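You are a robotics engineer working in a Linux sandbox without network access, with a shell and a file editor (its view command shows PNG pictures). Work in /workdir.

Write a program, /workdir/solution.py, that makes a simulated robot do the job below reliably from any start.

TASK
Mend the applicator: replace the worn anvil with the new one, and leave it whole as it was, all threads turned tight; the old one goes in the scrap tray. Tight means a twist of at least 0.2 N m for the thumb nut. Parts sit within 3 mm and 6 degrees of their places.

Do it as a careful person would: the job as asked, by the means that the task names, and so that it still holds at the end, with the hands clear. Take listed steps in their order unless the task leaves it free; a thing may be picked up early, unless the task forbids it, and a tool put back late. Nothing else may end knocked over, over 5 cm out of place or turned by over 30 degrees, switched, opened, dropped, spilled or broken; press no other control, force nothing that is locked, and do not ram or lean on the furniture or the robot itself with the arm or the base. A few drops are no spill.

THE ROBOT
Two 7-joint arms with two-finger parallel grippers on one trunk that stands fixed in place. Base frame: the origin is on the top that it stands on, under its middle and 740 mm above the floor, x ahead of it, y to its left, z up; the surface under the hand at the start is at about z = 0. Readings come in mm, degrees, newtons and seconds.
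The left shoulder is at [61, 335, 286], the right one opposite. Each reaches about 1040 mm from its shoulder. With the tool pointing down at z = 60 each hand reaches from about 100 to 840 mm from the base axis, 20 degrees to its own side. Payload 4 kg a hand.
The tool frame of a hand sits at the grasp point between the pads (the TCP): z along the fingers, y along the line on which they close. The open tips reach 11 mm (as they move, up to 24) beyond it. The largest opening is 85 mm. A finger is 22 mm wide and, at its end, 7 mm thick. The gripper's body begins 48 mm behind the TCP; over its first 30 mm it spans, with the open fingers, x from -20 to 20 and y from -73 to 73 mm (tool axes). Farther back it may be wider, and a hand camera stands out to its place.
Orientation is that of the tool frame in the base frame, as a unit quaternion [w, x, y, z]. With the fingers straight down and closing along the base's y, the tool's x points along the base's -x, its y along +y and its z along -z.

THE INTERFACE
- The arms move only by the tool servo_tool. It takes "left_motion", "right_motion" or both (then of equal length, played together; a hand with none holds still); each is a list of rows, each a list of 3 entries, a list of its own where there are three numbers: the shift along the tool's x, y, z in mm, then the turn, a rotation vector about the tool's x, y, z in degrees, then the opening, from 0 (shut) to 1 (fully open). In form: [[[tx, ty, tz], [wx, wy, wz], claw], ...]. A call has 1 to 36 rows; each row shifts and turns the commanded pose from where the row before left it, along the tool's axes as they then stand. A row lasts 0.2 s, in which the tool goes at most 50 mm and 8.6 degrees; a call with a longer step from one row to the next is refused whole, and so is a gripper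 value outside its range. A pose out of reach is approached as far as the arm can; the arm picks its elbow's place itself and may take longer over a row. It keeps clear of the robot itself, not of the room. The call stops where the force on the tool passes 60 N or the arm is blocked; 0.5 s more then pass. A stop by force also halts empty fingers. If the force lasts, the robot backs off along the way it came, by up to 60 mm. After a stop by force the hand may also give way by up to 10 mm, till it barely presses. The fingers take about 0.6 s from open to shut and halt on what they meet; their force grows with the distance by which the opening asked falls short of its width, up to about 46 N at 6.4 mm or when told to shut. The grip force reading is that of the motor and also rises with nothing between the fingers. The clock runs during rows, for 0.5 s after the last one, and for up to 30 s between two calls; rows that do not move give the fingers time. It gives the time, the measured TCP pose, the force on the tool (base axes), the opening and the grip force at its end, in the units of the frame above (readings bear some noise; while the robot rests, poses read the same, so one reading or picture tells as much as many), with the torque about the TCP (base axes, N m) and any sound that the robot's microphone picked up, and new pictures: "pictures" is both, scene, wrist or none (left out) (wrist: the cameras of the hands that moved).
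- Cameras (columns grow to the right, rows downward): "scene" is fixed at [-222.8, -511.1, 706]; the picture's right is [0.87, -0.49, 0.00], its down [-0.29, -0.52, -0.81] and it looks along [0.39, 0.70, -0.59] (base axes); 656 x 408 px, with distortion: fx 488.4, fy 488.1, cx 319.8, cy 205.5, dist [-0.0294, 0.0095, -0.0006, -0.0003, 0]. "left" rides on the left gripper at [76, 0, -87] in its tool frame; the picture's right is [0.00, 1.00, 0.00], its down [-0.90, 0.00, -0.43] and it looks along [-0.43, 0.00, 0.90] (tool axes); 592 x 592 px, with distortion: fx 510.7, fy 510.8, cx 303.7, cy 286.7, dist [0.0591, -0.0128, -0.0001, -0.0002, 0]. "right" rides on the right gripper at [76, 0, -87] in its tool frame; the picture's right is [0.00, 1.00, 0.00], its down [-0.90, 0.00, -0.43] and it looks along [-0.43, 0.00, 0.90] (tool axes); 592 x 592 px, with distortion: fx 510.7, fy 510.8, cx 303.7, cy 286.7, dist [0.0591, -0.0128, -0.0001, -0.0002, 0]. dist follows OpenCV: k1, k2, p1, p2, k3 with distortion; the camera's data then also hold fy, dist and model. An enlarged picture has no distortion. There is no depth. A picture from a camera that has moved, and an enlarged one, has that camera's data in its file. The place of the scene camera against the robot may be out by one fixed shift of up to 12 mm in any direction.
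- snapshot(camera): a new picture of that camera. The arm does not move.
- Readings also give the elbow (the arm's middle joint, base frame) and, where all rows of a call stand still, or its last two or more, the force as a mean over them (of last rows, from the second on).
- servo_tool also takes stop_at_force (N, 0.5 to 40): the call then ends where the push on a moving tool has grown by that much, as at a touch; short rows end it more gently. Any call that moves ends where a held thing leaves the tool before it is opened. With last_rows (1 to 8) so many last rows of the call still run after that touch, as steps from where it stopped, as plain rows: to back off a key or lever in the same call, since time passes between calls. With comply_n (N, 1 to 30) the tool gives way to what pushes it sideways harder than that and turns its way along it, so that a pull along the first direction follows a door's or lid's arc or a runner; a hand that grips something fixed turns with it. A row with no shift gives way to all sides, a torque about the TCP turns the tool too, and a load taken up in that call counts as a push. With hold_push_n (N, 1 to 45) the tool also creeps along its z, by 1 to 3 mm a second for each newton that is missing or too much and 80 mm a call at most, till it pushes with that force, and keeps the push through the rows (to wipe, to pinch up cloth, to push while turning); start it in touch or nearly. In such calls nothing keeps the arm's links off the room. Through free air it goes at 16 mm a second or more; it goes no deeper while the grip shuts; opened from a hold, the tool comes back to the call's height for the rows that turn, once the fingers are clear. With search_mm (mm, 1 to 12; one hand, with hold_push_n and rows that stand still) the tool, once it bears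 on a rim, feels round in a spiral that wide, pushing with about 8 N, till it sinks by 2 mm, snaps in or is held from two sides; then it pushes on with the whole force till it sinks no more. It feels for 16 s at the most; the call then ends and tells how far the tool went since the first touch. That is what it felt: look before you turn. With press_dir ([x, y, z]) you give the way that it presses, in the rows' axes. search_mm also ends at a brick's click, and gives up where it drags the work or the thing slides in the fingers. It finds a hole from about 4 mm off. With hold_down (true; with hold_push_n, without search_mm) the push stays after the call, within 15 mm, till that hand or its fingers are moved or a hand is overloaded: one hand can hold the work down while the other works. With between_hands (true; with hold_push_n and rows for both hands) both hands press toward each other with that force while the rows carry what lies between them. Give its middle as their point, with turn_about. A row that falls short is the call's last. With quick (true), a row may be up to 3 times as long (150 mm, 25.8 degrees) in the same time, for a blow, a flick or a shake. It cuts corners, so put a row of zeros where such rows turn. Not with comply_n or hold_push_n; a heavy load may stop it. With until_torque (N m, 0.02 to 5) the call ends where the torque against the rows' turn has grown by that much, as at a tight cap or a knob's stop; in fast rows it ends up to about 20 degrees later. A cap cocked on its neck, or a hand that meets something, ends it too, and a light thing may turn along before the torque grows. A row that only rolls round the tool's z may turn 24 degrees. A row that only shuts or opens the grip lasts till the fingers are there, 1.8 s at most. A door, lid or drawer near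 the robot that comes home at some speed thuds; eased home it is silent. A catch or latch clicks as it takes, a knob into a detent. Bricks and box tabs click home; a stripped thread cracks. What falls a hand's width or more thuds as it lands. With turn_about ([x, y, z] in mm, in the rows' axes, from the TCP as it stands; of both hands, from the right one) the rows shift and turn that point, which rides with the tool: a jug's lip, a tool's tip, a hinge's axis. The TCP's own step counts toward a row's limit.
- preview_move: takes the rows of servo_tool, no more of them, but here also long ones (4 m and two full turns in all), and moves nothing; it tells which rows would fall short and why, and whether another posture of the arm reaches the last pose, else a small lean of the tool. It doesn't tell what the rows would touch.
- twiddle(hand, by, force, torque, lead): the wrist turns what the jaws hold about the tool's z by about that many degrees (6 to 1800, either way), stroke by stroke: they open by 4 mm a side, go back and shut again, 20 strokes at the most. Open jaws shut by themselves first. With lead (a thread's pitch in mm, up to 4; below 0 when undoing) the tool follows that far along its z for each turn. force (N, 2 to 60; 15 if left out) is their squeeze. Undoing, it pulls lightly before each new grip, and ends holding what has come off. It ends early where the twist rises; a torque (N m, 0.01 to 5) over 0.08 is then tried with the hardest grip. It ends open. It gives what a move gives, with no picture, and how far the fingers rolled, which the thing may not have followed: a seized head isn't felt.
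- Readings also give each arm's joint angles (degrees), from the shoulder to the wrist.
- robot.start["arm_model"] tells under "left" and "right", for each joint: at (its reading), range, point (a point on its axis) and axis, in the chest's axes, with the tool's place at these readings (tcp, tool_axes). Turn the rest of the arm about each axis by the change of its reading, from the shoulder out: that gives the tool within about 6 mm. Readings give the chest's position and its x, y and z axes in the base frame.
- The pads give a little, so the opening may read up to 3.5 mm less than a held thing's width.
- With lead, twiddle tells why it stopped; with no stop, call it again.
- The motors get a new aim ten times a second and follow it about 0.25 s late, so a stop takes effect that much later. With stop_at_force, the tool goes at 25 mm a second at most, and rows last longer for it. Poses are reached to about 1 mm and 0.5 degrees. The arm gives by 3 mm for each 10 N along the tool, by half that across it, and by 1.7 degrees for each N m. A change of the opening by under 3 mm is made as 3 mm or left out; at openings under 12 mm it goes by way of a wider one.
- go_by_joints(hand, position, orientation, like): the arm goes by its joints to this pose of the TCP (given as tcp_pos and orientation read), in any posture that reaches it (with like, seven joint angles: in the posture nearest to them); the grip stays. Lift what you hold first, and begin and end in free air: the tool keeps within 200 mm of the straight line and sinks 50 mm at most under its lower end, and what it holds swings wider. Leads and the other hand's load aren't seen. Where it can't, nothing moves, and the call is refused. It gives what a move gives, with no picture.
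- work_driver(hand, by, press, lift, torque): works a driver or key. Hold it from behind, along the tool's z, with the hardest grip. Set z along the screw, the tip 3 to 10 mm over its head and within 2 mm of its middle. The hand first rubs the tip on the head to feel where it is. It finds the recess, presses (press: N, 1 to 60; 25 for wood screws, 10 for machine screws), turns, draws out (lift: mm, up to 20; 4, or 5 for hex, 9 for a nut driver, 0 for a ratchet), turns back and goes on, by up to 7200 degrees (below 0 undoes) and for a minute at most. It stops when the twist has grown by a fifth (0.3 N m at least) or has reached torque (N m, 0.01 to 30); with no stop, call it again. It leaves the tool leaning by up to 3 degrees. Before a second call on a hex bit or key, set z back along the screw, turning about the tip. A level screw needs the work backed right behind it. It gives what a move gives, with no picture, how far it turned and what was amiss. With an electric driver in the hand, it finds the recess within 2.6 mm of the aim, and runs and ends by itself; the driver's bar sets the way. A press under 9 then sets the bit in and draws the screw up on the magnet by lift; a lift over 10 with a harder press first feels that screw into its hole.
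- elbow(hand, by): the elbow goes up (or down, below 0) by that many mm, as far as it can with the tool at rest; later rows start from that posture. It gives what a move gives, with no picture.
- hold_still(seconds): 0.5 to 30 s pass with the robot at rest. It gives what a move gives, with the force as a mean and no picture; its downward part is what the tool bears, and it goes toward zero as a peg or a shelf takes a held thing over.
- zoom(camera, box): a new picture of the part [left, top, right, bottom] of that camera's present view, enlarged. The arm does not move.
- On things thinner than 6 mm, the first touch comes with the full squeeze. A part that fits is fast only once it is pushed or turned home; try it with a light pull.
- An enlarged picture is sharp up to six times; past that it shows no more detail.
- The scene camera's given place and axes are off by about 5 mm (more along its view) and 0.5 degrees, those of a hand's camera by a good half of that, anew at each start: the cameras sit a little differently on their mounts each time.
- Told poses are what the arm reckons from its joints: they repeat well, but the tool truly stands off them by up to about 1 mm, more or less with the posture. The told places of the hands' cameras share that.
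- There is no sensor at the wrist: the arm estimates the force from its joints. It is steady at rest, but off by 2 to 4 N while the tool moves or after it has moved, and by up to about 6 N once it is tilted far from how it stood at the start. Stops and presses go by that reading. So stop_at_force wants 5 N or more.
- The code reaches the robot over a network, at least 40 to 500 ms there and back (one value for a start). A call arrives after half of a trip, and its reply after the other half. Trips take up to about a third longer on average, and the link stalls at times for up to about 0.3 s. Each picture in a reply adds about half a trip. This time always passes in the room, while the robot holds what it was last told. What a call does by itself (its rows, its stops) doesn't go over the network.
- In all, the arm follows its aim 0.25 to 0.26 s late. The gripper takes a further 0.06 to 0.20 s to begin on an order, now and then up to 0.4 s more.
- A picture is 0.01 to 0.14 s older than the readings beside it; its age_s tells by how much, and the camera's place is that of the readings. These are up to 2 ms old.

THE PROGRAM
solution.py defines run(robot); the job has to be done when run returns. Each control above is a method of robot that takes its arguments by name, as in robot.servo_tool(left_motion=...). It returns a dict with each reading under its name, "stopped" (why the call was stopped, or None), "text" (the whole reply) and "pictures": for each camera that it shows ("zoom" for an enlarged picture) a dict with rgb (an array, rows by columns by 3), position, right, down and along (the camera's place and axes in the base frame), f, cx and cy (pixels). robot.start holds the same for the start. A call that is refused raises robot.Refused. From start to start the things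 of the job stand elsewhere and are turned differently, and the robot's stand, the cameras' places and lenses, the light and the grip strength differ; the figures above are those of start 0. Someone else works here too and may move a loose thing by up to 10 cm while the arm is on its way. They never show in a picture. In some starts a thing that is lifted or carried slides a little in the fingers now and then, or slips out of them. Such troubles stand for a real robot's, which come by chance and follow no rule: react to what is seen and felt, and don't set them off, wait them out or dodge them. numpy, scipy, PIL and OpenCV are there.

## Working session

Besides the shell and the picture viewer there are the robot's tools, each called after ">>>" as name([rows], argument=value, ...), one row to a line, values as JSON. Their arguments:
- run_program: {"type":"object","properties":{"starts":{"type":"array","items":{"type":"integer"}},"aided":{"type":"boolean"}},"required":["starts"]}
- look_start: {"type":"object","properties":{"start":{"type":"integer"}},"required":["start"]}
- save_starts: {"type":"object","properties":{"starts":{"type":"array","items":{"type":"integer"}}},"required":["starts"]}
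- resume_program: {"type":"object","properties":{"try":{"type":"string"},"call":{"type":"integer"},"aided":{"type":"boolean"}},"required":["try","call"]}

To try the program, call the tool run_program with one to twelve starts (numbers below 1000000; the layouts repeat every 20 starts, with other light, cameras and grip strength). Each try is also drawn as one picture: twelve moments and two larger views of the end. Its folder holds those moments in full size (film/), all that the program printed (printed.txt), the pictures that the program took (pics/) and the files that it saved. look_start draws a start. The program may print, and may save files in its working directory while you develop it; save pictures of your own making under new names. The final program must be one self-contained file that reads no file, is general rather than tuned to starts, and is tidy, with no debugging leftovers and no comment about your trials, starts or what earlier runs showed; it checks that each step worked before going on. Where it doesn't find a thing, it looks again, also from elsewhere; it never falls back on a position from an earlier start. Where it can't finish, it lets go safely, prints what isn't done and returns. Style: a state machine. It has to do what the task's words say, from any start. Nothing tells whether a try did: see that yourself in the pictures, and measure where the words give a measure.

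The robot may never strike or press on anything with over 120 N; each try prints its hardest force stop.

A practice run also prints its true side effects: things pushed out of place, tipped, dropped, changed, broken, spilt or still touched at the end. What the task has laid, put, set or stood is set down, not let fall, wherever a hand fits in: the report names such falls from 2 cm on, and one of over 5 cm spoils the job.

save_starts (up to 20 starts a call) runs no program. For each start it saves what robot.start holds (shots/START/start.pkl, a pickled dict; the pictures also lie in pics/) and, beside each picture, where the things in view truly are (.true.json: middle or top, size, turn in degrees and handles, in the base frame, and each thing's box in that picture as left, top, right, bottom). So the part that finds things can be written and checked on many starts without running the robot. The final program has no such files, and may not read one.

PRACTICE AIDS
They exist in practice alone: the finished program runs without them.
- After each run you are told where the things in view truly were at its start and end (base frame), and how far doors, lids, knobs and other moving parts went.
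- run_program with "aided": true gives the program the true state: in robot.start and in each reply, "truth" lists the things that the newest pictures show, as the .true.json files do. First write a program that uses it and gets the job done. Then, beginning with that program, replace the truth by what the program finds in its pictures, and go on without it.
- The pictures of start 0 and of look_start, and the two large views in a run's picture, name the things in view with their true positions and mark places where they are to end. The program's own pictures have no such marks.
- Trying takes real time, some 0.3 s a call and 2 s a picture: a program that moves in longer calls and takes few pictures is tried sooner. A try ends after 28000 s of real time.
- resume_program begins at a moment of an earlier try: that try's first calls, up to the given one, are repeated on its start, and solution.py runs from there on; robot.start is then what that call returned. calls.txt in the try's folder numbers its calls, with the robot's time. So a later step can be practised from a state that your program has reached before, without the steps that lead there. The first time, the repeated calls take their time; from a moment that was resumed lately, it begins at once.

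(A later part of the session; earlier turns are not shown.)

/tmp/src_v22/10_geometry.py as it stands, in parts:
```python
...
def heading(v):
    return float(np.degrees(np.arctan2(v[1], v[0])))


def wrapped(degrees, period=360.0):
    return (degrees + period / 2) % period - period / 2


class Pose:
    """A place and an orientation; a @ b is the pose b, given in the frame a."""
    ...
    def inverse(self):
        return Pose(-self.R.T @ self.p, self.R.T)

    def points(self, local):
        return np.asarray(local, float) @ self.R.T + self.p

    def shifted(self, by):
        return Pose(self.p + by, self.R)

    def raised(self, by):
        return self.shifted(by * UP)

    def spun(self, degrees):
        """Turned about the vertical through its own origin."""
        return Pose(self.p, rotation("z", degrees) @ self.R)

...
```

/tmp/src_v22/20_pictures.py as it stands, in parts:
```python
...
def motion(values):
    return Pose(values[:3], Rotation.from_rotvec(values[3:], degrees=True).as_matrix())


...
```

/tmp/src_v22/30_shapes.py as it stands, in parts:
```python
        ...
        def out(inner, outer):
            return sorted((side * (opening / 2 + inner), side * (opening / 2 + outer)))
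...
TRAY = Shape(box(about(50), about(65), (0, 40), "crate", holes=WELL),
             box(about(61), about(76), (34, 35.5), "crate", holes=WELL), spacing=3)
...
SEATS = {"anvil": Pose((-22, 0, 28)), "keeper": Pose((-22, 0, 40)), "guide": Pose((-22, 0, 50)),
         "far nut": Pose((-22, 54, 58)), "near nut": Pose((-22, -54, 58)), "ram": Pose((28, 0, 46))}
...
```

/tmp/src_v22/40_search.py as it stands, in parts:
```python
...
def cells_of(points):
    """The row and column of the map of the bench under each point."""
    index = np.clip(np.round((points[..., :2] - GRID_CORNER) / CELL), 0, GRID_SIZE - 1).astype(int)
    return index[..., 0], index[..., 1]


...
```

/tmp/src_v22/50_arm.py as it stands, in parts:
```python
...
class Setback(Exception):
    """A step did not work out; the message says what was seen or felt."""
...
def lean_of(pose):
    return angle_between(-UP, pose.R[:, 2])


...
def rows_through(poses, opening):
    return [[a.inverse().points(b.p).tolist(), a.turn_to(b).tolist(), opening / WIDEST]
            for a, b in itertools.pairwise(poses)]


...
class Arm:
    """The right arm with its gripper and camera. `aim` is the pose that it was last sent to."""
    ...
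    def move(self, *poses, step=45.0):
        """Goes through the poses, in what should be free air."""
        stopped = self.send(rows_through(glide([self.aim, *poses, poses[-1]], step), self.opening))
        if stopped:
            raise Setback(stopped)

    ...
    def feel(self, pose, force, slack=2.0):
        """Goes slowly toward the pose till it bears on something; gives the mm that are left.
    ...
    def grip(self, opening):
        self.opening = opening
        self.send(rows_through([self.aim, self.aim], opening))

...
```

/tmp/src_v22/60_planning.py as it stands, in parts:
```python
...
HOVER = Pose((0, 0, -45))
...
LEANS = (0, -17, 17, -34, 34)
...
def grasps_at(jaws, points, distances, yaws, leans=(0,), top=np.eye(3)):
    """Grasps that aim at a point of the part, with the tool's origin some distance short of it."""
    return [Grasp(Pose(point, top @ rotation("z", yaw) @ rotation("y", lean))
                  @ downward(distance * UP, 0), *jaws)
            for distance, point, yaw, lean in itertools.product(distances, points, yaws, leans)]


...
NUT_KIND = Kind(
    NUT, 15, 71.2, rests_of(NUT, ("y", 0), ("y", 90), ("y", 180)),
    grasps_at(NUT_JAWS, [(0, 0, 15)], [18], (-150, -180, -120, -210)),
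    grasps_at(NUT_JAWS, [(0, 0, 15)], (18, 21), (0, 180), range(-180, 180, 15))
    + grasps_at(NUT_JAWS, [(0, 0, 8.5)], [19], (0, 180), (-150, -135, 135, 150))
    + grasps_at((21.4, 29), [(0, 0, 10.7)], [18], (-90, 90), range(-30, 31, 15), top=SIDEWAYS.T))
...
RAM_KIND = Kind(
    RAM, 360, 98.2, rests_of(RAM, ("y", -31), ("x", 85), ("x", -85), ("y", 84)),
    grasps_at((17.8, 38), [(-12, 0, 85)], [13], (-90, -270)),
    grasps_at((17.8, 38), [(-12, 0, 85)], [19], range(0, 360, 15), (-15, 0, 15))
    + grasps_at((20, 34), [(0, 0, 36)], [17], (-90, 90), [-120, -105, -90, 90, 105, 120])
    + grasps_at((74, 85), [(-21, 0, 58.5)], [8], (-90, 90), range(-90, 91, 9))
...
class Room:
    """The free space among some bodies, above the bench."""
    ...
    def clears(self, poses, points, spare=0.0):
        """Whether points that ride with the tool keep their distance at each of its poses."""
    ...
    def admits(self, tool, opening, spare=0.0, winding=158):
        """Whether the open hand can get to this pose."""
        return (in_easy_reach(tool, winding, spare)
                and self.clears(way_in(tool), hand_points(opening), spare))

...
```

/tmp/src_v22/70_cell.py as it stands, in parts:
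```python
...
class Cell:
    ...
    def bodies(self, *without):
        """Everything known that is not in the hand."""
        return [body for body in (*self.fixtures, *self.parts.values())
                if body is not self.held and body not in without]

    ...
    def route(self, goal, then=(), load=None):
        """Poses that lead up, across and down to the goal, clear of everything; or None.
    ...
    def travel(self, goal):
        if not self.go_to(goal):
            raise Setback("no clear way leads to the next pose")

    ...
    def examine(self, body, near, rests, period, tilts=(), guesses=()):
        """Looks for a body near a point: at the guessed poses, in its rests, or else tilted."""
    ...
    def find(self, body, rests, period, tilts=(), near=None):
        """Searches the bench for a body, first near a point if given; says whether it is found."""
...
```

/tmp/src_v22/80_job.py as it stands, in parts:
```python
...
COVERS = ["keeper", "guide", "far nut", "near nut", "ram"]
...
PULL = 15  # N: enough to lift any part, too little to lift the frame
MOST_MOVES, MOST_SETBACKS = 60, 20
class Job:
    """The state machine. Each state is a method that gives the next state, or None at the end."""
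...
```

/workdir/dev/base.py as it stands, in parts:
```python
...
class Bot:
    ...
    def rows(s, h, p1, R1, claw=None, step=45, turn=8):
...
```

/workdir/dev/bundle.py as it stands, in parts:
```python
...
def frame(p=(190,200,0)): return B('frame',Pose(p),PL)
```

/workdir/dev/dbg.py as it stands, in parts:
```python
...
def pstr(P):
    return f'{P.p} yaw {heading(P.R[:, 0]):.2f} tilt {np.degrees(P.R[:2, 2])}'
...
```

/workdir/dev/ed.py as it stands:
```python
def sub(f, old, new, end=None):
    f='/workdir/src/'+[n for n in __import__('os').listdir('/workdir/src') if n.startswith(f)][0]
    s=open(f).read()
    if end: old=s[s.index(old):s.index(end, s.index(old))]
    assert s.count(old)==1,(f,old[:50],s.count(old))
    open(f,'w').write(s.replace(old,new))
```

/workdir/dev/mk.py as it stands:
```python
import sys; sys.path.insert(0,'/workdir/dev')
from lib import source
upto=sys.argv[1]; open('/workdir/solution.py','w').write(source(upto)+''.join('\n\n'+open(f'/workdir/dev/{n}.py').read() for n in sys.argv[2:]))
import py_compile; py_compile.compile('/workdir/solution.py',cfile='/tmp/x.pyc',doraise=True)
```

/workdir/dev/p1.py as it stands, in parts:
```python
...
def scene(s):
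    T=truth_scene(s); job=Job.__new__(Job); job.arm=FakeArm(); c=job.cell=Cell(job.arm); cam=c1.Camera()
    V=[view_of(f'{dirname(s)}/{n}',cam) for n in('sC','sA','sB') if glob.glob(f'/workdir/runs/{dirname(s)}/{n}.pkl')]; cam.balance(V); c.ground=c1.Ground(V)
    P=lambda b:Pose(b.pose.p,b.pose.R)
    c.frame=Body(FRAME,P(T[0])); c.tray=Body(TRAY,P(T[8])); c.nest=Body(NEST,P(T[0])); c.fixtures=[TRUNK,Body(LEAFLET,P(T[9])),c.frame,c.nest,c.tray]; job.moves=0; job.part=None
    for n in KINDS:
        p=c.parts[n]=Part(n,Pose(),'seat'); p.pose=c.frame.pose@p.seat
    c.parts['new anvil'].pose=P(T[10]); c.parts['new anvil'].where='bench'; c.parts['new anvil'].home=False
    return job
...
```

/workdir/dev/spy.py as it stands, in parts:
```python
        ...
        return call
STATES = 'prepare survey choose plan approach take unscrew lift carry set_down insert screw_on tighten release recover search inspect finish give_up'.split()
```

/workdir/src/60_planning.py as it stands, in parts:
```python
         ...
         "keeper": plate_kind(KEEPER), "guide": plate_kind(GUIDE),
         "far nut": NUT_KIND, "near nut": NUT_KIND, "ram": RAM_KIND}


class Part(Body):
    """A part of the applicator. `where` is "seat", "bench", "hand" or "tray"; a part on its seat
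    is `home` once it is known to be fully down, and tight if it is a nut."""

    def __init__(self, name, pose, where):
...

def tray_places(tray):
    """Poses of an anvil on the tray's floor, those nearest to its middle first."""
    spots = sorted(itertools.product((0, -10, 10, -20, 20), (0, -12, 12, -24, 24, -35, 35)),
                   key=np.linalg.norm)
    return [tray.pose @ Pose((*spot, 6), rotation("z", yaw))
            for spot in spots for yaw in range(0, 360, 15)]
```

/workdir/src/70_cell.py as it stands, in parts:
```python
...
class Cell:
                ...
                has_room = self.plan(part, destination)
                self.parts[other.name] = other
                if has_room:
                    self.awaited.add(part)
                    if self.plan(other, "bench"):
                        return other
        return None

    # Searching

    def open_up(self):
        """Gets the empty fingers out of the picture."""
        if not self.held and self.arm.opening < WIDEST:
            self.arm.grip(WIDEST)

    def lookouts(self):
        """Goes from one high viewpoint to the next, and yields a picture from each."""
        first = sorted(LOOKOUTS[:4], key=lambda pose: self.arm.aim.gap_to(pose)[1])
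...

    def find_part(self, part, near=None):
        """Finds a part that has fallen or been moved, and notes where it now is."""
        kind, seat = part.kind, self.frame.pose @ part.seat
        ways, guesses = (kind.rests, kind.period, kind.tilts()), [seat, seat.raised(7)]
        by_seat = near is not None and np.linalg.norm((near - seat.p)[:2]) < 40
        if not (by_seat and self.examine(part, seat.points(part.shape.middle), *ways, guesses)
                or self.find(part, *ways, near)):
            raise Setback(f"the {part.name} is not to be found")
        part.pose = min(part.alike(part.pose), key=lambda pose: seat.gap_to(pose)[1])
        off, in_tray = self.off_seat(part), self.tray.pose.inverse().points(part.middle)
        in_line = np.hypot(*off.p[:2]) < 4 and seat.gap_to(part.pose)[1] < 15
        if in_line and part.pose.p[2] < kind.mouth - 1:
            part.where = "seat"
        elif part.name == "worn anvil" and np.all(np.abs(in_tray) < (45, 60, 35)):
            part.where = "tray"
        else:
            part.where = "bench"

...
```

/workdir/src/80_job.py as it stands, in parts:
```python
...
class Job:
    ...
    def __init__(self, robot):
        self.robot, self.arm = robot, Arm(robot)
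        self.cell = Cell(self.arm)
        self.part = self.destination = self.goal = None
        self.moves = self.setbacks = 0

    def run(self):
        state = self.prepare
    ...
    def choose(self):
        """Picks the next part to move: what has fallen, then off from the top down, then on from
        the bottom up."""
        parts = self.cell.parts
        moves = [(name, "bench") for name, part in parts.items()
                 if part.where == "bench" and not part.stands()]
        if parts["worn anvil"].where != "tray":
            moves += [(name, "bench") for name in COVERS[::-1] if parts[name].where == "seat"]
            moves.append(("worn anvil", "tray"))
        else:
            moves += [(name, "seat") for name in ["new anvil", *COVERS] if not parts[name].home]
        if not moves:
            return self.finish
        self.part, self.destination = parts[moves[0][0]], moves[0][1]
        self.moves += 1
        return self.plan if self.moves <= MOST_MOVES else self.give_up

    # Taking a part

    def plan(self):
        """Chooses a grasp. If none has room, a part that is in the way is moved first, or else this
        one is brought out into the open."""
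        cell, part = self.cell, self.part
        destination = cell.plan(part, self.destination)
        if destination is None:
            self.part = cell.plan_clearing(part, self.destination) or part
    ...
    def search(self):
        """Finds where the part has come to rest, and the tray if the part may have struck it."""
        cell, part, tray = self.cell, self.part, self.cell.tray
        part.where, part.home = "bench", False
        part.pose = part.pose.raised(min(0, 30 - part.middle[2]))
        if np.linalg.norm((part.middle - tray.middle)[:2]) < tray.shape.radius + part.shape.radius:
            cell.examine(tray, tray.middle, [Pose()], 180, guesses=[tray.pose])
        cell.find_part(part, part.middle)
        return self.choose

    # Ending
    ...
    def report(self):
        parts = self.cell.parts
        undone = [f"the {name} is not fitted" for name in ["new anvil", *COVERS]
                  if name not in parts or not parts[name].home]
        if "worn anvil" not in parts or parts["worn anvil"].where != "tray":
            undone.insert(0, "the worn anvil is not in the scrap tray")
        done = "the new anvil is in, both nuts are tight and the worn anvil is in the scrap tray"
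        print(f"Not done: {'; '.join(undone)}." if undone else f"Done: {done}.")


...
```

View /workdir/pics/m.png

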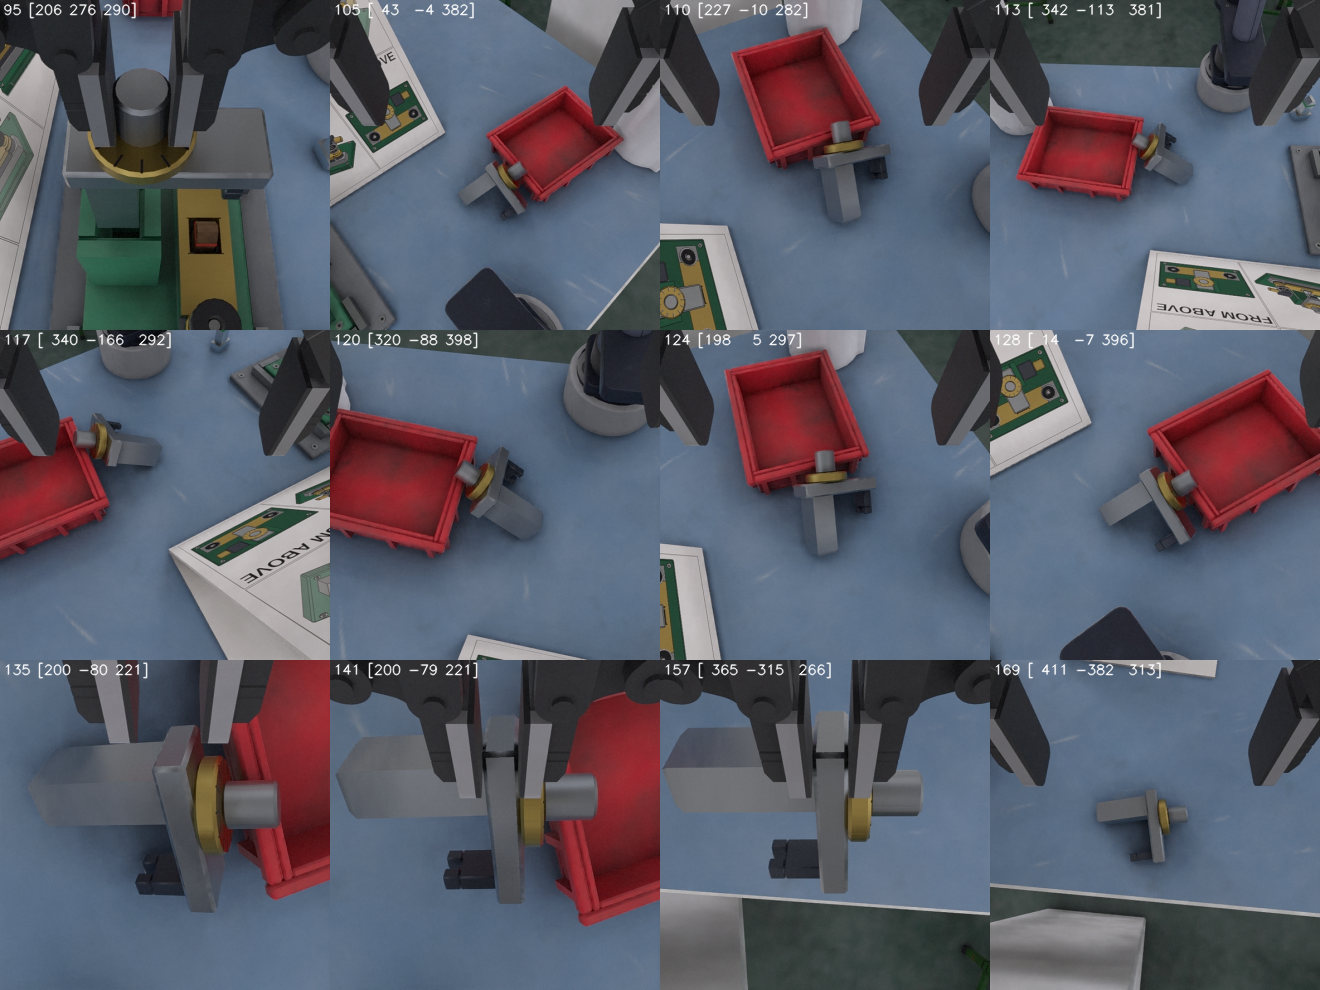

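```bash
cd /workdir/dev; cat > /tmp/e1.py <<'EOF'
from ed import sub
sub('60','''         "far nut": NUT_KIND, "near nut": NUT_KIND, "ram": RAM_KIND}
''','''         "far nut": NUT_KIND, "near nut": NUT_KIND, "ram": RAM_KIND}
RIM_JAWS = 14, 32
RIM_GRASPS = [
    grasp for lean in LEANS for side in (-1, 1) for grasp in
    grasps_at(RIM_JAWS, [(x, 69 * side, 27) for x in (0, -15, 15)], [20], (0, 180), [lean])
    + grasps_at(RIM_JAWS, [(54 * side, y, 27) for y in (0, -30, 30)], [20], (-90, 90), [lean])]
''')
sub('60','''def tray_places(tray):''','''def slide(pose, goal):
    """Poses by which the tray gets to the goal along the bench; none if it is about there."""
    shift = (goal.p - pose.p) * [1, 1, 0]
    turn = wrapped(heading(goal.R[:, 0]) - heading(pose.R[:, 0]), 180)
    if np.linalg.norm(shift) < 20 and abs(turn) < 12:
        return []
    return [pose.spun(turn * share).shifted(shift * share) for share in np.linspace(0, 1, 7)]


def tray_places(tray):''')
sub('70','''    # Searching
''','''    def rim_grasp(self, way, tried):
        """A grasp by which the tray can be drawn through these poses, a new one if possible."""
        room, around = Room(self.bodies()), Room(self.bodies(self.tray, self.parts["worn anvil"]))
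        for spare, grasp in itertools.product((0, -3, -12), sorted(RIM_GRASPS, key=tried.count)):
            tools, self.arm.opening = [pose @ grasp for pose in way], grasp.opening
            if (room.admits(tools[0], grasp.opening, spare)
                    and all(around.admits(tool, grasp.opening, spare) for tool in tools)
                    and self.route(tools[0] @ HOVER, [tools[0], tools[-1], tools[-1] @ HOVER])):
                return grasp
        return None

    # Searching
''')
sub('70','''    def find_part(self, part, near=None):''','''    def follow_tray(self):
        """Looks where the tray now is, after something may have moved it."""
        tray = self.tray
        if not self.examine(tray, tray.middle, [Pose()], 180, guesses=[tray.pose]):
            self.find(tray, [Pose()], 180, near=tray.middle)

    def find_part(self, part, near=None):''')
sub('80','''        self.moves = self.setbacks = 0
''','''        self.moves = self.setbacks = 0
        self.tray_home, self.rim_grasps = None, []  # set once a part may have struck the tray
''')
sub('80','''        if parts["worn anvil"].where != "tray":
            moves += [(name, "bench") for name in COVERS[::-1]''','''        if parts["worn anvil"].where == "seat":
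            moves += [(name, "bench") for name in COVERS[::-1] if parts[name].where == "seat"]
        if parts["worn anvil"].where != "tray":
            moves.append(("worn anvil", "tray"))
        moves += [(name, "seat") for name in ["new anvil", *COVERS] if not parts[name].home]
        self.moves += 1
        if self.moves > MOST_MOVES:
            return self.give_up
        if not moves:
            return self.check_tray if self.tray_home else self.finish
        self.part, self.destination = parts[moves[0][0]], moves[0][1]
        return self.plan

''', end='    # Taking a part')
sub('80','''            cell.examine(tray, tray.middle, [Pose()], 180, guesses=[tray.pose])
        cell.find_part(part, part.middle)
        return self.choose
''','''            self.tray_home = self.tray_home or tray.pose
            cell.follow_tray()
        cell.find_part(part, part.middle)
        return self.choose

    def check_tray(self):
        """Sees whether the tray has been knocked out of its place, and the anvil out of it."""
        cell, self.part = self.cell, self.cell.parts["worn anvil"]
        cell.follow_tray()
        if not slide(cell.tray.pose, self.tray_home):
            return self.finish
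        cell.find_part(self.part, cell.tray.middle)
        return self.draw_tray if self.part.where == "tray" else self.choose

    def draw_tray(self):
        """Draws the tray back to its place, with a light grip on its rim."""
        cell, arm, way = self.cell, self.arm, slide(self.cell.tray.pose, self.tray_home)
        grasp = cell.rim_grasp(way, self.rim_grasps)
        if grasp is None:
            return self.finish
        self.rim_grasps.append(grasp)
        cell.travel(way[0] @ grasp @ HOVER)
        if arm.feel(way[0] @ grasp, 12) > 2.5:
            raise Setback("the fingers met something on their way to the tray's rim")
        arm.grip(grasp.width - 4)
        for pose in way[1:]:
            if arm.feel(pose @ grasp, PULL, slack=4) > 4:
                raise Setback("the tray is caught on something")
            self.part.pose = pose @ cell.tray.pose.inverse() @ self.part.pose
            cell.tray.pose = pose
        arm.grip(grasp.opening)
        arm.move(arm.aim @ HOVER, step=20)
        return self.choose
''')
sub('80','''        done = "the new anvil is in''','''        if self.tray_home and slide(self.cell.tray.pose, self.tray_home):
            undone.append("the scrap tray is not back in its place")
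        done = "the new anvil is in''')
EOF
PYTHONPATH=. python /tmp/e1.py; sed -i "s/search inspect finish/search check_tray draw_tray finish/" spy.py; sed -i "s/job.moves=0; job.part=None/job.moves=0; job.part=job.tray_home=None/" p1.py
cat > t1.py <<'EOF'
"""Monte Carlo: is there a rim grasp to draw a displaced tray home?"""
from p1 import *
rng=np.random.default_rng(1)
for s in map(int,sys.argv[1:]):
    job=scene(s); c=job.cell; home=c.tray.pose; c.parts['new anvil'].pose=c.frame.pose@SEATS['anvil']; out=[]
    n=0
    while n<14:
        a=np.radians(rng.uniform(-200,20)); d=rng.uniform(50,120); P=home.spun(rng.normal()*20).shifted((d*np.cos(a),d*np.sin(a),0))
        if not Room(c.bodies(c.tray,c.parts['worn anvil'])).clears([P.raised(.1)],TRAY.outline,-20): continue
        n+=1; c.tray.pose=P; c.parts['worn anvil'].pose=P@Pose((rng.uniform(-20,20),rng.uniform(-35,35),6))
        g=c.rim_grasp(slide(P,home),[]); out.append(f'{lean_of(g):.0f}' if g else f'X{np.round(P.p[:2]).astype(int)}')
    print(s%20,home.p[:2].round(),' '.join(out),flush=True)
EOF
export OMP_NUM_THREADS=1; time python t1.py 39 20 23 27 31
```

```text
19 [ 170. -120.] 17 17 0 17 17 17 0 0 17 17 17 17 17 17
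0 [ 170. -120.] 0 0 17 17 17 0 17 0 0 17 0 34 0 17
3 [ 120. -170.] 17 17 17 34 34 17 17 34 34 34 34 17 34 17
7 [  70. -170.] 17 34 34 34 34 X[ -36 -148] 17 34 17 17 17 17 X[ -37 -223] 34
11 [ 170. -170.] 17 17 17 17 17 17 17 17 17 17 17 17 17 17
real	0m11.979s
user	0m11.077s
sys	0m0.336s
```

```bash
cd /workdir/dev; cat > x_tray.py <<'EOF'
# ---- dev only: lets the ram go beside the tray, or shifts the tray, to test putting it back
RNG, NOW = np.random.default_rng(), {}
_carry, _send, _choose = Job.carry, Arm.send, Job.choose
def carry(job):
    key = 'ram' + job.destination
    NOW['job'] = job; NOW['drop'] = job.part.name == 'ram' and key not in NOW and RNG.random() < 0.7; NOW[key] = job.part.name == 'ram' or NOW.get(key)
    if not NOW[key]: del NOW[key]
    try: return _carry(job)
    finally: NOW['drop'] = False
def send(arm, rows, **stops):
    if NOW.get('drop') and len(rows) > 2:
        aim, job = arm.aim, NOW['job']
        for k, (a, b, _) in enumerate(rows):
            aim = aim @ motion(np.r_[a, b]); q = job.cell.tray.pose.inverse().points(aim.p)
            if abs(q[0]) < 95 and abs(q[1]) < 125:
                NOW['drop'] = False; o = min(1, (job.part.grasp.width + 14) / 85)
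                _send(arm, rows[:k] + [[a, b, o] for a, b, _ in rows[k:k + 3]]); _send(arm, rows_through([arm.aim, arm.aim.raised(20), arm.aim.raised(40)], o * 85)); _send(arm, rows_through([arm.aim, arm.aim], 0))
                log(f'!! DROP ram at row {k} of {len(rows)}'); raise Setback('dropped on purpose')
    return _send(arm, rows, **stops)
def choose(job):
    c = job.cell
    if c.parts['ram'].home and c.parts['worn anvil'].where == 'tray' and 'shifted' not in NOW and not (job.tray_home and slide(c.tray.pose, job.tray_home)):
        NOW['shifted'] = True; home = job.tray_home or c.tray.pose; job.part = c.parts['worn anvil']
        for _ in range(200):
            a, d = np.radians(RNG.uniform(-200, 20)), RNG.uniform(50, 110); P = home.spun(RNG.normal() * 20).shifted((d * np.cos(a), d * np.sin(a), 0))
            if Room(c.bodies(c.tray, job.part)).clears([P.raised(2)], TRAY.outline) and c.ground.bench[cells_of(P.points(TRAY.outline))].all() and c.rim_grasp(slide(c.tray.pose, P), []): break
        else: return _choose(job)
        job.tray_home = P; print('shifting the tray to', pstr(P))
        try: job.draw_tray()
        finally: job.tray_home = home; job.rim_grasps = []
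        c.tray.pose = home
    return _choose(job)
Job.carry, Arm.send, Job.choose = carry, send, choose
EOF
python mk.py 99 spy dbg x_tray
```

```text
(no output)
```

>>> run_program(starts=[139,159,160,163,167,168,171,174,175,177], aided=true)

```text
start 139: the program ran to its end; ended at 1370 s after 824 calls; force stops 0; side effects: none; picture: runs/027_start139/film.png
truly, at the start (base frame, mm): new anvil middle [52.0, 112.0, 22.0], turned -76.0 degrees; anvil keeper middle [168.0, 200.0, 45.0], turned -90.0 degrees; terminal guide middle [168.0, 200.0, 54.0], turned -90.0 degrees; applicator ram middle [197.0, 200.0, 92.0], turned -90.0 degrees; thumb nut middle [168.0, 254.0, 68.0], turned -90.0 degrees; thumb nut middle [168.0, 146.0, 68.0], turned -90.0 degrees; worn anvil middle [168.0, 200.0, 50.0], turned -90.0 degrees; scrap tray top [170.0, -120.0, 6.0], turned -90.0 degrees; leaflet middle [384.0, 86.0, 133.0], turned -94.0 degrees; applicator frame middle [190.0, 200.0, 53.0], turned -90.0 degrees; scrap tray middle [170.0, -120.0, 20.0], turned -90.0 degrees
truly, at the end (base frame, mm): new anvil middle [168.0, 200.0, 50.0], turned -90.0 degrees; anvil keeper middle [168.0, 200.0, 45.0], turned -90.0 degrees; terminal guide middle [168.0, 200.0, 54.0], turned -90.0 degrees; applicator ram middle [197.0, 200.0, 92.0], turned -90.0 degrees; thumb nut middle [168.0, 254.0, 68.0], turned -31.0 degrees; thumb nut middle [168.0, 146.0, 68.0], turned -84.0 degrees; worn anvil middle [174.0, -120.0, 28.0], turned 90.0 degrees; scrap tray top [170.0, -120.0, 6.0], turned -90.0 degrees; leaflet middle [384.0, 86.0, 133.0], turned -94.0 degrees; applicator frame middle [190.0, 200.0, 53.0], turned -90.0 degrees; scrap tray middle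 [170.0, -120.0, 20.0], turned -90.0 degrees
carry: dropped on purpose
carry: stopped in row 4 (right hand): the held thing left the tool; the commanded pose is now the measured one
lift: stopped in row 5 (right hand): the held thing left the tool; the commanded pose is now the measured one
carry: dropped on purpose
shifting the tray to [ 202.5 -198.3    0.9] yaw -4.23 tilt [-0.1 -0. ]
Done: the new anvil is in, both nuts are tight and the worn anvil is in the scrap tray.

start 159: the program ran to its end; ended at 1167 s after 683 calls; force stops 0; side effects: none; picture: runs/027_start159/film.png
truly, at the start (base frame, mm): new anvil middle [52.0, 112.0, 22.0], turned -76.0 degrees; anvil keeper middle [168.0, 200.0, 45.0], turned -90.0 degrees; terminal guide middle [168.0, 200.0, 54.0], turned -90.0 degrees; applicator ram middle [197.0, 200.0, 92.0], turned -90.0 degrees; thumb nut middle [168.0, 254.0, 68.0], turned -90.0 degrees; thumb nut middle [168.0, 146.0, 68.0], turned -90.0 degrees; worn anvil middle [168.0, 200.0, 50.0], turned -90.0 degrees; scrap tray top [170.0, -120.0, 6.0], turned -90.0 degrees; leaflet middle [384.0, 86.0, 133.0], turned -94.0 degrees; applicator frame middle [190.0, 200.0, 53.0], turned -90.0 degrees; scrap tray middle [170.0, -120.0, 20.0], turned -90.0 degrees
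truly, at the end (base frame, mm): new anvil middle [168.0, 200.0, 50.0], turned -90.0 degrees; anvil keeper middle [167.0, 200.0, 45.0], turned -90.0 degrees; terminal guide middle [168.0, 199.0, 54.0], turned -90.0 degrees; applicator ram middle [197.0, 200.0, 92.0], turned -91.0 degrees; thumb nut middle [168.0, 254.0, 68.0], turned -42.0 degrees; thumb nut middle [168.0, 146.0, 68.0], turned -94.0 degrees; worn anvil middle [174.0, -123.0, 28.0], turned 87.0 degrees; scrap tray top [171.0, -121.0, 6.0], turned -90.0 degrees; leaflet middle [384.0, 86.0, 133.0], turned -94.0 degrees; applicator frame middle [190.0, 200.0, 53.0], turned -90.0 degrees; scrap tray middle [171.0, -121.0, 20.0], turned -90.0 degrees
shifting the tray to [ 192.6 -207.7    1.8] yaw 153.30 tilt [-0.1 -0. ]
Done: the new anvil is in, both nuts are tight and the worn anvil is in the scrap tray.

start 160: the program ran to its end; ended at 1145 s after 650 calls; force stops 0; side effects: none; picture: runs/027_start160/film.png
truly, at the start (base frame, mm): new anvil middle [56.0, 75.0, 22.0], turned -68.0 degrees; anvil keeper middle [168.0, 200.0, 45.0], turned -90.0 degrees; terminal guide middle [168.0, 200.0, 54.0], turned -90.0 degrees; applicator ram middle [197.0, 200.0, 92.0], turned -90.0 degrees; thumb nut middle [168.0, 254.0, 68.0], turned -90.0 degrees; thumb nut middle [168.0, 146.0, 68.0], turned -90.0 degrees; worn anvil middle [168.0, 200.0, 50.0], turned -90.0 degrees; scrap tray top [170.0, -120.0, 6.0], turned -90.0 degrees; leaflet middle [485.0, 89.0, 133.0], turned -81.0 degrees; scrap tray middle [170.0, -120.0, 20.0], turned -90.0 degrees; applicator frame middle [190.0, 200.0, 53.0], turned -90.0 degrees
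truly, at the end (base frame, mm): new anvil middle [168.0, 200.0, 50.0], turned 90.0 degrees; anvil keeper middle [168.0, 200.0, 45.0], turned -90.0 degrees; terminal guide middle [168.0, 200.0, 54.0], turned -90.0 degrees; applicator ram middle [197.0, 200.0, 92.0], turned -90.0 degrees; thumb nut middle [168.0, 254.0, 68.0], turned -158.0 degrees; thumb nut middle [168.0, 146.0, 68.0], turned -95.0 degrees; worn anvil middle [168.0, -122.0, 28.0], turned 90.0 degrees; scrap tray top [169.0, -121.0, 6.0], turned -90.0 degrees; applicator frame middle [190.0, 200.0, 53.0], turned -90.0 degrees; scrap tray middle [169.0, -121.0, 20.0], turned -90.0 degrees; leaflet middle [485.0, 89.0, 133.0], turned -81.0 degrees
shifting the tray to [  87.9 -134.1    2.2] yaw -9.49 tilt [-0.1 -0. ]
Done: the new anvil is in, both nuts are tight and the worn anvil is in the scrap tray.

start 163: the program ran to its end; ended at 1168 s after 664 calls; force stops 0; side effects: none; picture: runs/027_start163/film.png
truly, at the start (base frame, mm): new anvil middle [98.0, -27.0, 22.0], turned -104.0 degrees; anvil keeper middle [118.0, 150.0, 45.0], turned -90.0 degrees; terminal guide middle [118.0, 150.0, 54.0], turned -90.0 degrees; applicator ram middle [147.0, 150.0, 92.0], turned -90.0 degrees; thumb nut middle [118.0, 204.0, 68.0], turned -90.0 degrees; thumb nut middle [118.0, 96.0, 68.0], turned -90.0 degrees; worn anvil middle [118.0, 150.0, 50.0], turned -90.0 degrees; scrap tray top [120.0, -170.0, 6.0], turned -90.0 degrees; leaflet middle [348.0, 21.0, 133.0], turned -97.0 degrees; applicator frame middle [140.0, 150.0, 53.0], turned -90.0 degrees
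truly, at the end (base frame, mm): new anvil middle [118.0, 150.0, 50.0], turned 90.0 degrees; anvil keeper middle [118.0, 150.0, 45.0], turned -90.0 degrees; terminal guide middle [117.0, 150.0, 54.0], turned -90.0 degrees; applicator ram middle [147.0, 150.0, 92.0], turned -90.0 degrees; thumb nut middle [118.0, 204.0, 68.0], turned -103.0 degrees; thumb nut middle [118.0, 96.0, 68.0], turned -91.0 degrees; worn anvil middle [120.0, -144.0, 28.0], turned 150.0 degrees; scrap tray top [120.0, -170.0, 6.0], turned -90.0 degrees; leaflet middle [348.0, 21.0, 133.0], turned -97.0 degrees; applicator frame middle [140.0, 150.0, 53.0], turned -90.0 degrees; scrap tray middle [120.0, -170.0, 20.0], turned -90.0 degrees
carry: stopped in row 7 (right hand): the held thing left the tool; the commanded pose is now the measured one
shifting the tray to [  57.6 -148.4    1.1] yaw -15.14 tilt [-0.1  0.1]
choose: the fingers met something on their way to the tray's rim
Done: the new anvil is in, both nuts are tight and the worn anvil is in the scrap tray.

start 167: the program ran to its end; ended at 1338 s after 721 calls; force stops 0; side effects: none; picture: runs/027_start167/film.png
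truly, at the start (base frame, mm): new anvil middle [114.0, -35.0, 22.0], turned -109.0 degrees; anvil keeper middle [68.0, 150.0, 45.0], turned -90.0 degrees; terminal guide middle [68.0, 150.0, 54.0], turned -90.0 degrees; applicator ram middle [97.0, 150.0, 92.0], turned -90.0 degrees; thumb nut middle [68.0, 204.0, 68.0], turned -90.0 degrees; thumb nut middle [68.0, 96.0, 68.0], turned -90.0 degrees; worn anvil middle [68.0, 150.0, 50.0], turned -90.0 degrees; scrap tray top [70.0, -170.0, 6.0], turned -90.0 degrees; leaflet middle [332.0, 264.0, 133.0], turned -76.0 degrees; applicator frame middle [90.0, 150.0, 53.0], turned -90.0 degrees
truly, at the end (base frame, mm): new anvil middle [68.0, 150.0, 50.0], turned 90.0 degrees; anvil keeper middle [68.0, 150.0, 45.0], turned -90.0 degrees; terminal guide middle [68.0, 149.0, 54.0], turned -90.0 degrees; applicator ram middle [97.0, 150.0, 92.0], turned -90.0 degrees; thumb nut middle [68.0, 204.0, 68.0], turned -55.0 degrees; thumb nut middle [68.0, 96.0, 68.0], turned -56.0 degrees; worn anvil middle [67.0, -154.0, 28.0], turned 151.0 degrees; scrap tray top [68.0, -166.0, 6.0], turned -90.0 degrees; applicator frame middle [90.0, 150.0, 53.0], turned -90.0 degrees; leaflet middle [332.0, 264.0, 133.0], turned -76.0 degrees; scrap tray middle [68.0, -166.0, 20.0], turned -90.0 degrees
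shifting the tray to [ 126.4 -193.     1.3] yaw -14.12 tilt [0.1 0. ]
Done: the new anvil is in, both nuts are tight and the worn anvil is in the scrap tray.

start 168: the program ran to its end; ended at 1398 s after 831 calls; force stops 0; side effects: none; picture: runs/027_start168/film.png
truly, at the start (base frame, mm): new anvil middle [88.0, 181.0, 22.0], turned -76.0 degrees; anvil keeper middle [168.0, 200.0, 45.0], turned -90.0 degrees; terminal guide middle [168.0, 200.0, 54.0], turned -90.0 degrees; applicator ram middle [197.0, 200.0, 92.0], turned -90.0 degrees; thumb nut middle [168.0, 254.0, 68.0], turned -90.0 degrees; thumb nut middle [168.0, 146.0, 68.0], turned -90.0 degrees; worn anvil middle [168.0, 200.0, 50.0], turned -90.0 degrees; scrap tray top [170.0, -120.0, 6.0], turned -90.0 degrees; leaflet middle [413.0, 109.0, 133.0], turned -94.0 degrees; scrap tray middle [170.0, -120.0, 20.0], turned -90.0 degrees; applicator frame middle [190.0, 200.0, 53.0], turned -90.0 degrees
truly, at the end (base frame, mm): new anvil middle [168.0, 200.0, 50.0], turned -90.0 degrees; anvil keeper middle [168.0, 200.0, 45.0], turned -90.0 degrees; terminal guide middle [168.0, 200.0, 54.0], turned -90.0 degrees; applicator ram middle [197.0, 200.0, 92.0], turned -90.0 degrees; thumb nut middle [168.0, 254.0, 68.0], turned -43.0 degrees; thumb nut middle [168.0, 146.0, 68.0], turned -101.0 degrees; worn anvil middle [170.0, -116.0, 28.0], turned 93.0 degrees; scrap tray top [171.0, -116.0, 6.0], turned -90.0 degrees; leaflet middle [413.0, 109.0, 133.0], turned -94.0 degrees; applicator frame middle [190.0, 200.0, 53.0], turned -90.0 degrees; scrap tray middle [171.0, -116.0, 20.0], turned -90.0 degrees
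lift: stopped in row 6 (right hand): the held thing left the tool; the commanded pose is now the measured one
carry: dropped on purpose
shifting the tray to [  84.8 -122.5    3. ] yaw 23.36 tilt [-0.1 -0.1]
Done: the new anvil is in, both nuts are tight and the worn anvil is in the scrap tray.

start 171: the program ran to its end; ended at 1154 s after 624 calls; force stops 0; side effects: none; picture: runs/027_start171/film.png
truly, at the start (base frame, mm): new anvil middle [73.0, 79.0, 22.0], turned -69.0 degrees; anvil keeper middle [168.0, 150.0, 45.0], turned -90.0 degrees; terminal guide middle [168.0, 150.0, 54.0], turned -90.0 degrees; applicator ram middle [197.0, 150.0, 92.0], turned -90.0 degrees; thumb nut middle [168.0, 204.0, 68.0], turned -90.0 degrees; thumb nut middle [168.0, 96.0, 68.0], turned -90.0 degrees; worn anvil middle [168.0, 150.0, 50.0], turned -90.0 degrees; scrap tray top [170.0, -170.0, 6.0], turned -90.0 degrees; leaflet middle [393.0, 187.0, 133.0], turned -93.0 degrees; applicator frame middle [190.0, 150.0, 53.0], turned -90.0 degrees; scrap tray middle [170.0, -170.0, 20.0], turned -90.0 degrees
truly, at the end (base frame, mm): new anvil middle [168.0, 150.0, 50.0], turned 90.0 degrees; anvil keeper middle [167.0, 150.0, 45.0], turned -90.0 degrees; terminal guide middle [167.0, 150.0, 54.0], turned -90.0 degrees; applicator ram middle [197.0, 150.0, 92.0], turned -90.0 degrees; thumb nut middle [168.0, 204.0, 68.0], turned -99.0 degrees; thumb nut middle [168.0, 96.0, 68.0], turned -94.0 degrees; worn anvil middle [173.0, -157.0, 28.0], turned 119.0 degrees; scrap tray top [174.0, -171.0, 6.0], turned -90.0 degrees; applicator frame middle [190.0, 150.0, 53.0], turned -90.0 degrees; leaflet middle [393.0, 187.0, 133.0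], turned -93.0 degrees; scrap tray middle [174.0, -171.0, 20.0], turned -90.0 degrees
shifting the tray to [ 247.6 -144.2    0.9] yaw 176.31 tilt [0.  0.1]
Done: the new anvil is in, both nuts are tight and the worn anvil is in the scrap tray.

start 174: the program ran to its end; ended at 1577 s after 736 calls; force stops 0; side effects: none; picture: runs/027_start174/film.png
truly, at the start (base frame, mm): anvil keeper middle [168.0, 200.0, 45.0], turned -90.0 degrees; terminal guide middle [168.0, 200.0, 54.0], turned -90.0 degrees; applicator ram middle [197.0, 200.0, 92.0], turned -90.0 degrees; thumb nut middle [168.0, 254.0, 68.0], turned -90.0 degrees; thumb nut middle [168.0, 146.0, 68.0], turned -90.0 degrees; worn anvil middle [168.0, 200.0, 50.0], turned -90.0 degrees; scrap tray top [170.0, -120.0, 6.0], turned -90.0 degrees; leaflet middle [432.0, 70.0, 133.0], turned -77.0 degrees; applicator frame middle [190.0, 200.0, 53.0], turned -90.0 degrees; scrap tray middle [170.0, -120.0, 20.0], turned -90.0 degrees
truly, at the end (base frame, mm): new anvil middle [168.0, 200.0, 50.0], turned -90.0 degrees; anvil keeper middle [168.0, 200.0, 45.0], turned 90.0 degrees; terminal guide middle [167.0, 200.0, 54.0], turned -90.0 degrees; applicator ram middle [197.0, 200.0, 92.0], turned -90.0 degrees; thumb nut middle [168.0, 254.0, 68.0], turned -46.0 degrees; thumb nut middle [168.0, 146.0, 68.0], turned -90.0 degrees; worn anvil middle [174.0, -117.0, 28.0], turned 91.0 degrees; scrap tray top [173.0, -120.0, 6.0], turned -90.0 degrees; leaflet middle [432.0, 70.0, 133.0], turned -77.0 degrees; applicator frame middle [190.0, 200.0, 53.0], turned -90.0 degrees; scrap tray middle [173.0, -120.0, 20.0], turned -90.0 degrees
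take: the fingers met something on their way to the keeper
shifting the tray to [ 203.1 -182.4    1.7] yaw 7.00 tilt [-0.1 -0. ]
Done: the new anvil is in, both nuts are tight and the worn anvil is in the scrap tray.

start 175: the program ran to its end; ended at 1026 s after 619 calls; force stops 0; side effects: none; picture: runs/027_start175/film.png
truly, at the start (base frame, mm): new anvil middle [49.0, 161.0, 22.0], turned -81.0 degrees; anvil keeper middle [168.0, 150.0, 45.0], turned -90.0 degrees; terminal guide middle [168.0, 150.0, 54.0], turned -90.0 degrees; applicator ram middle [197.0, 150.0, 92.0], turned -90.0 degrees; thumb nut middle [168.0, 204.0, 68.0], turned -90.0 degrees; thumb nut middle [168.0, 96.0, 68.0], turned -90.0 degrees; worn anvil middle [168.0, 150.0, 50.0], turned -90.0 degrees; scrap tray top [170.0, -170.0, 6.0], turned -90.0 degrees; leaflet middle [427.0, 152.0, 133.0], turned -89.0 degrees; applicator frame middle [190.0, 150.0, 53.0], turned -90.0 degrees
truly, at the end (base frame, mm): new anvil middle [168.0, 150.0, 50.0], turned -90.0 degrees; anvil keeper middle [168.0, 151.0, 45.0], turned -90.0 degrees; terminal guide middle [168.0, 150.0, 54.0], turned -90.0 degrees; applicator ram middle [197.0, 150.0, 92.0], turned -90.0 degrees; thumb nut middle [168.0, 204.0, 68.0], turned -94.0 degrees; thumb nut middle [168.0, 96.0, 68.0], turned -93.0 degrees; worn anvil middle [176.0, -158.0, 28.0], turned 121.0 degrees; scrap tray top [173.0, -172.0, 6.0], turned -90.0 degrees; applicator frame middle [190.0, 150.0, 53.0], turned -90.0 degrees; leaflet middle [427.0, 152.0, 133.0], turned -89.0 degrees; scrap tray middle [173.0, -172.0, 20.0], turned -90.0 degrees
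shifting the tray to [ 223.2 -197.7    0.2] yaw 4.85 tilt [-0. -0.]
Done: the new anvil is in, both nuts are tight and the worn anvil is in the scrap tray.

start 177: the program ran to its end; ended at 1113 s after 667 calls; force stops 0; side effects: none; picture: runs/027_start177/film.png
truly, at the start (base frame, mm): anvil keeper middle [118.0, 150.0, 45.0], turned -90.0 degrees; terminal guide middle [118.0, 150.0, 54.0], turned -90.0 degrees; applicator ram middle [147.0, 150.0, 92.0], turned -90.0 degrees; thumb nut middle [118.0, 204.0, 68.0], turned -90.0 degrees; thumb nut middle [118.0, 96.0, 68.0], turned -90.0 degrees; worn anvil middle [118.0, 150.0, 50.0], turned -90.0 degrees; scrap tray top [120.0, -170.0, 6.0], turned -90.0 degrees; leaflet middle [336.0, 191.0, 133.0], turned -85.0 degrees; applicator frame middle [140.0, 150.0, 53.0], turned -90.0 degrees; scrap tray middle [120.0, -170.0, 20.0], turned -90.0 degrees
truly, at the end (base frame, mm): new anvil middle [118.0, 150.0, 50.0], turned -90.0 degrees; anvil keeper middle [118.0, 150.0, 45.0], turned -90.0 degrees; terminal guide middle [117.0, 150.0, 54.0], turned -90.0 degrees; applicator ram middle [147.0, 150.0, 92.0], turned -90.0 degrees; thumb nut middle [118.0, 204.0, 68.0], turned -103.0 degrees; thumb nut middle [118.0, 96.0, 68.0], turned -93.0 degrees; worn anvil middle [119.0, -145.0, 28.0], turned 149.0 degrees; scrap tray top [120.0, -170.0, 6.0], turned -90.0 degrees; leaflet middle [336.0, 191.0, 133.0], turned -85.0 degrees; applicator frame middle [140.0, 150.0, 53.0], turned -90.0 degrees; scrap tray middle [120.0, -170.0, 20.0], turned -90.0 degrees
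shifting the tray to [  68.2 -155.8    1.3] yaw 24.41 tilt [0.1 0. ]
choose: the fingers met something on their way to the tray's rim
Done: the new anvil is in, both nuts are tight and the worn anvil is in the scrap tray.
```

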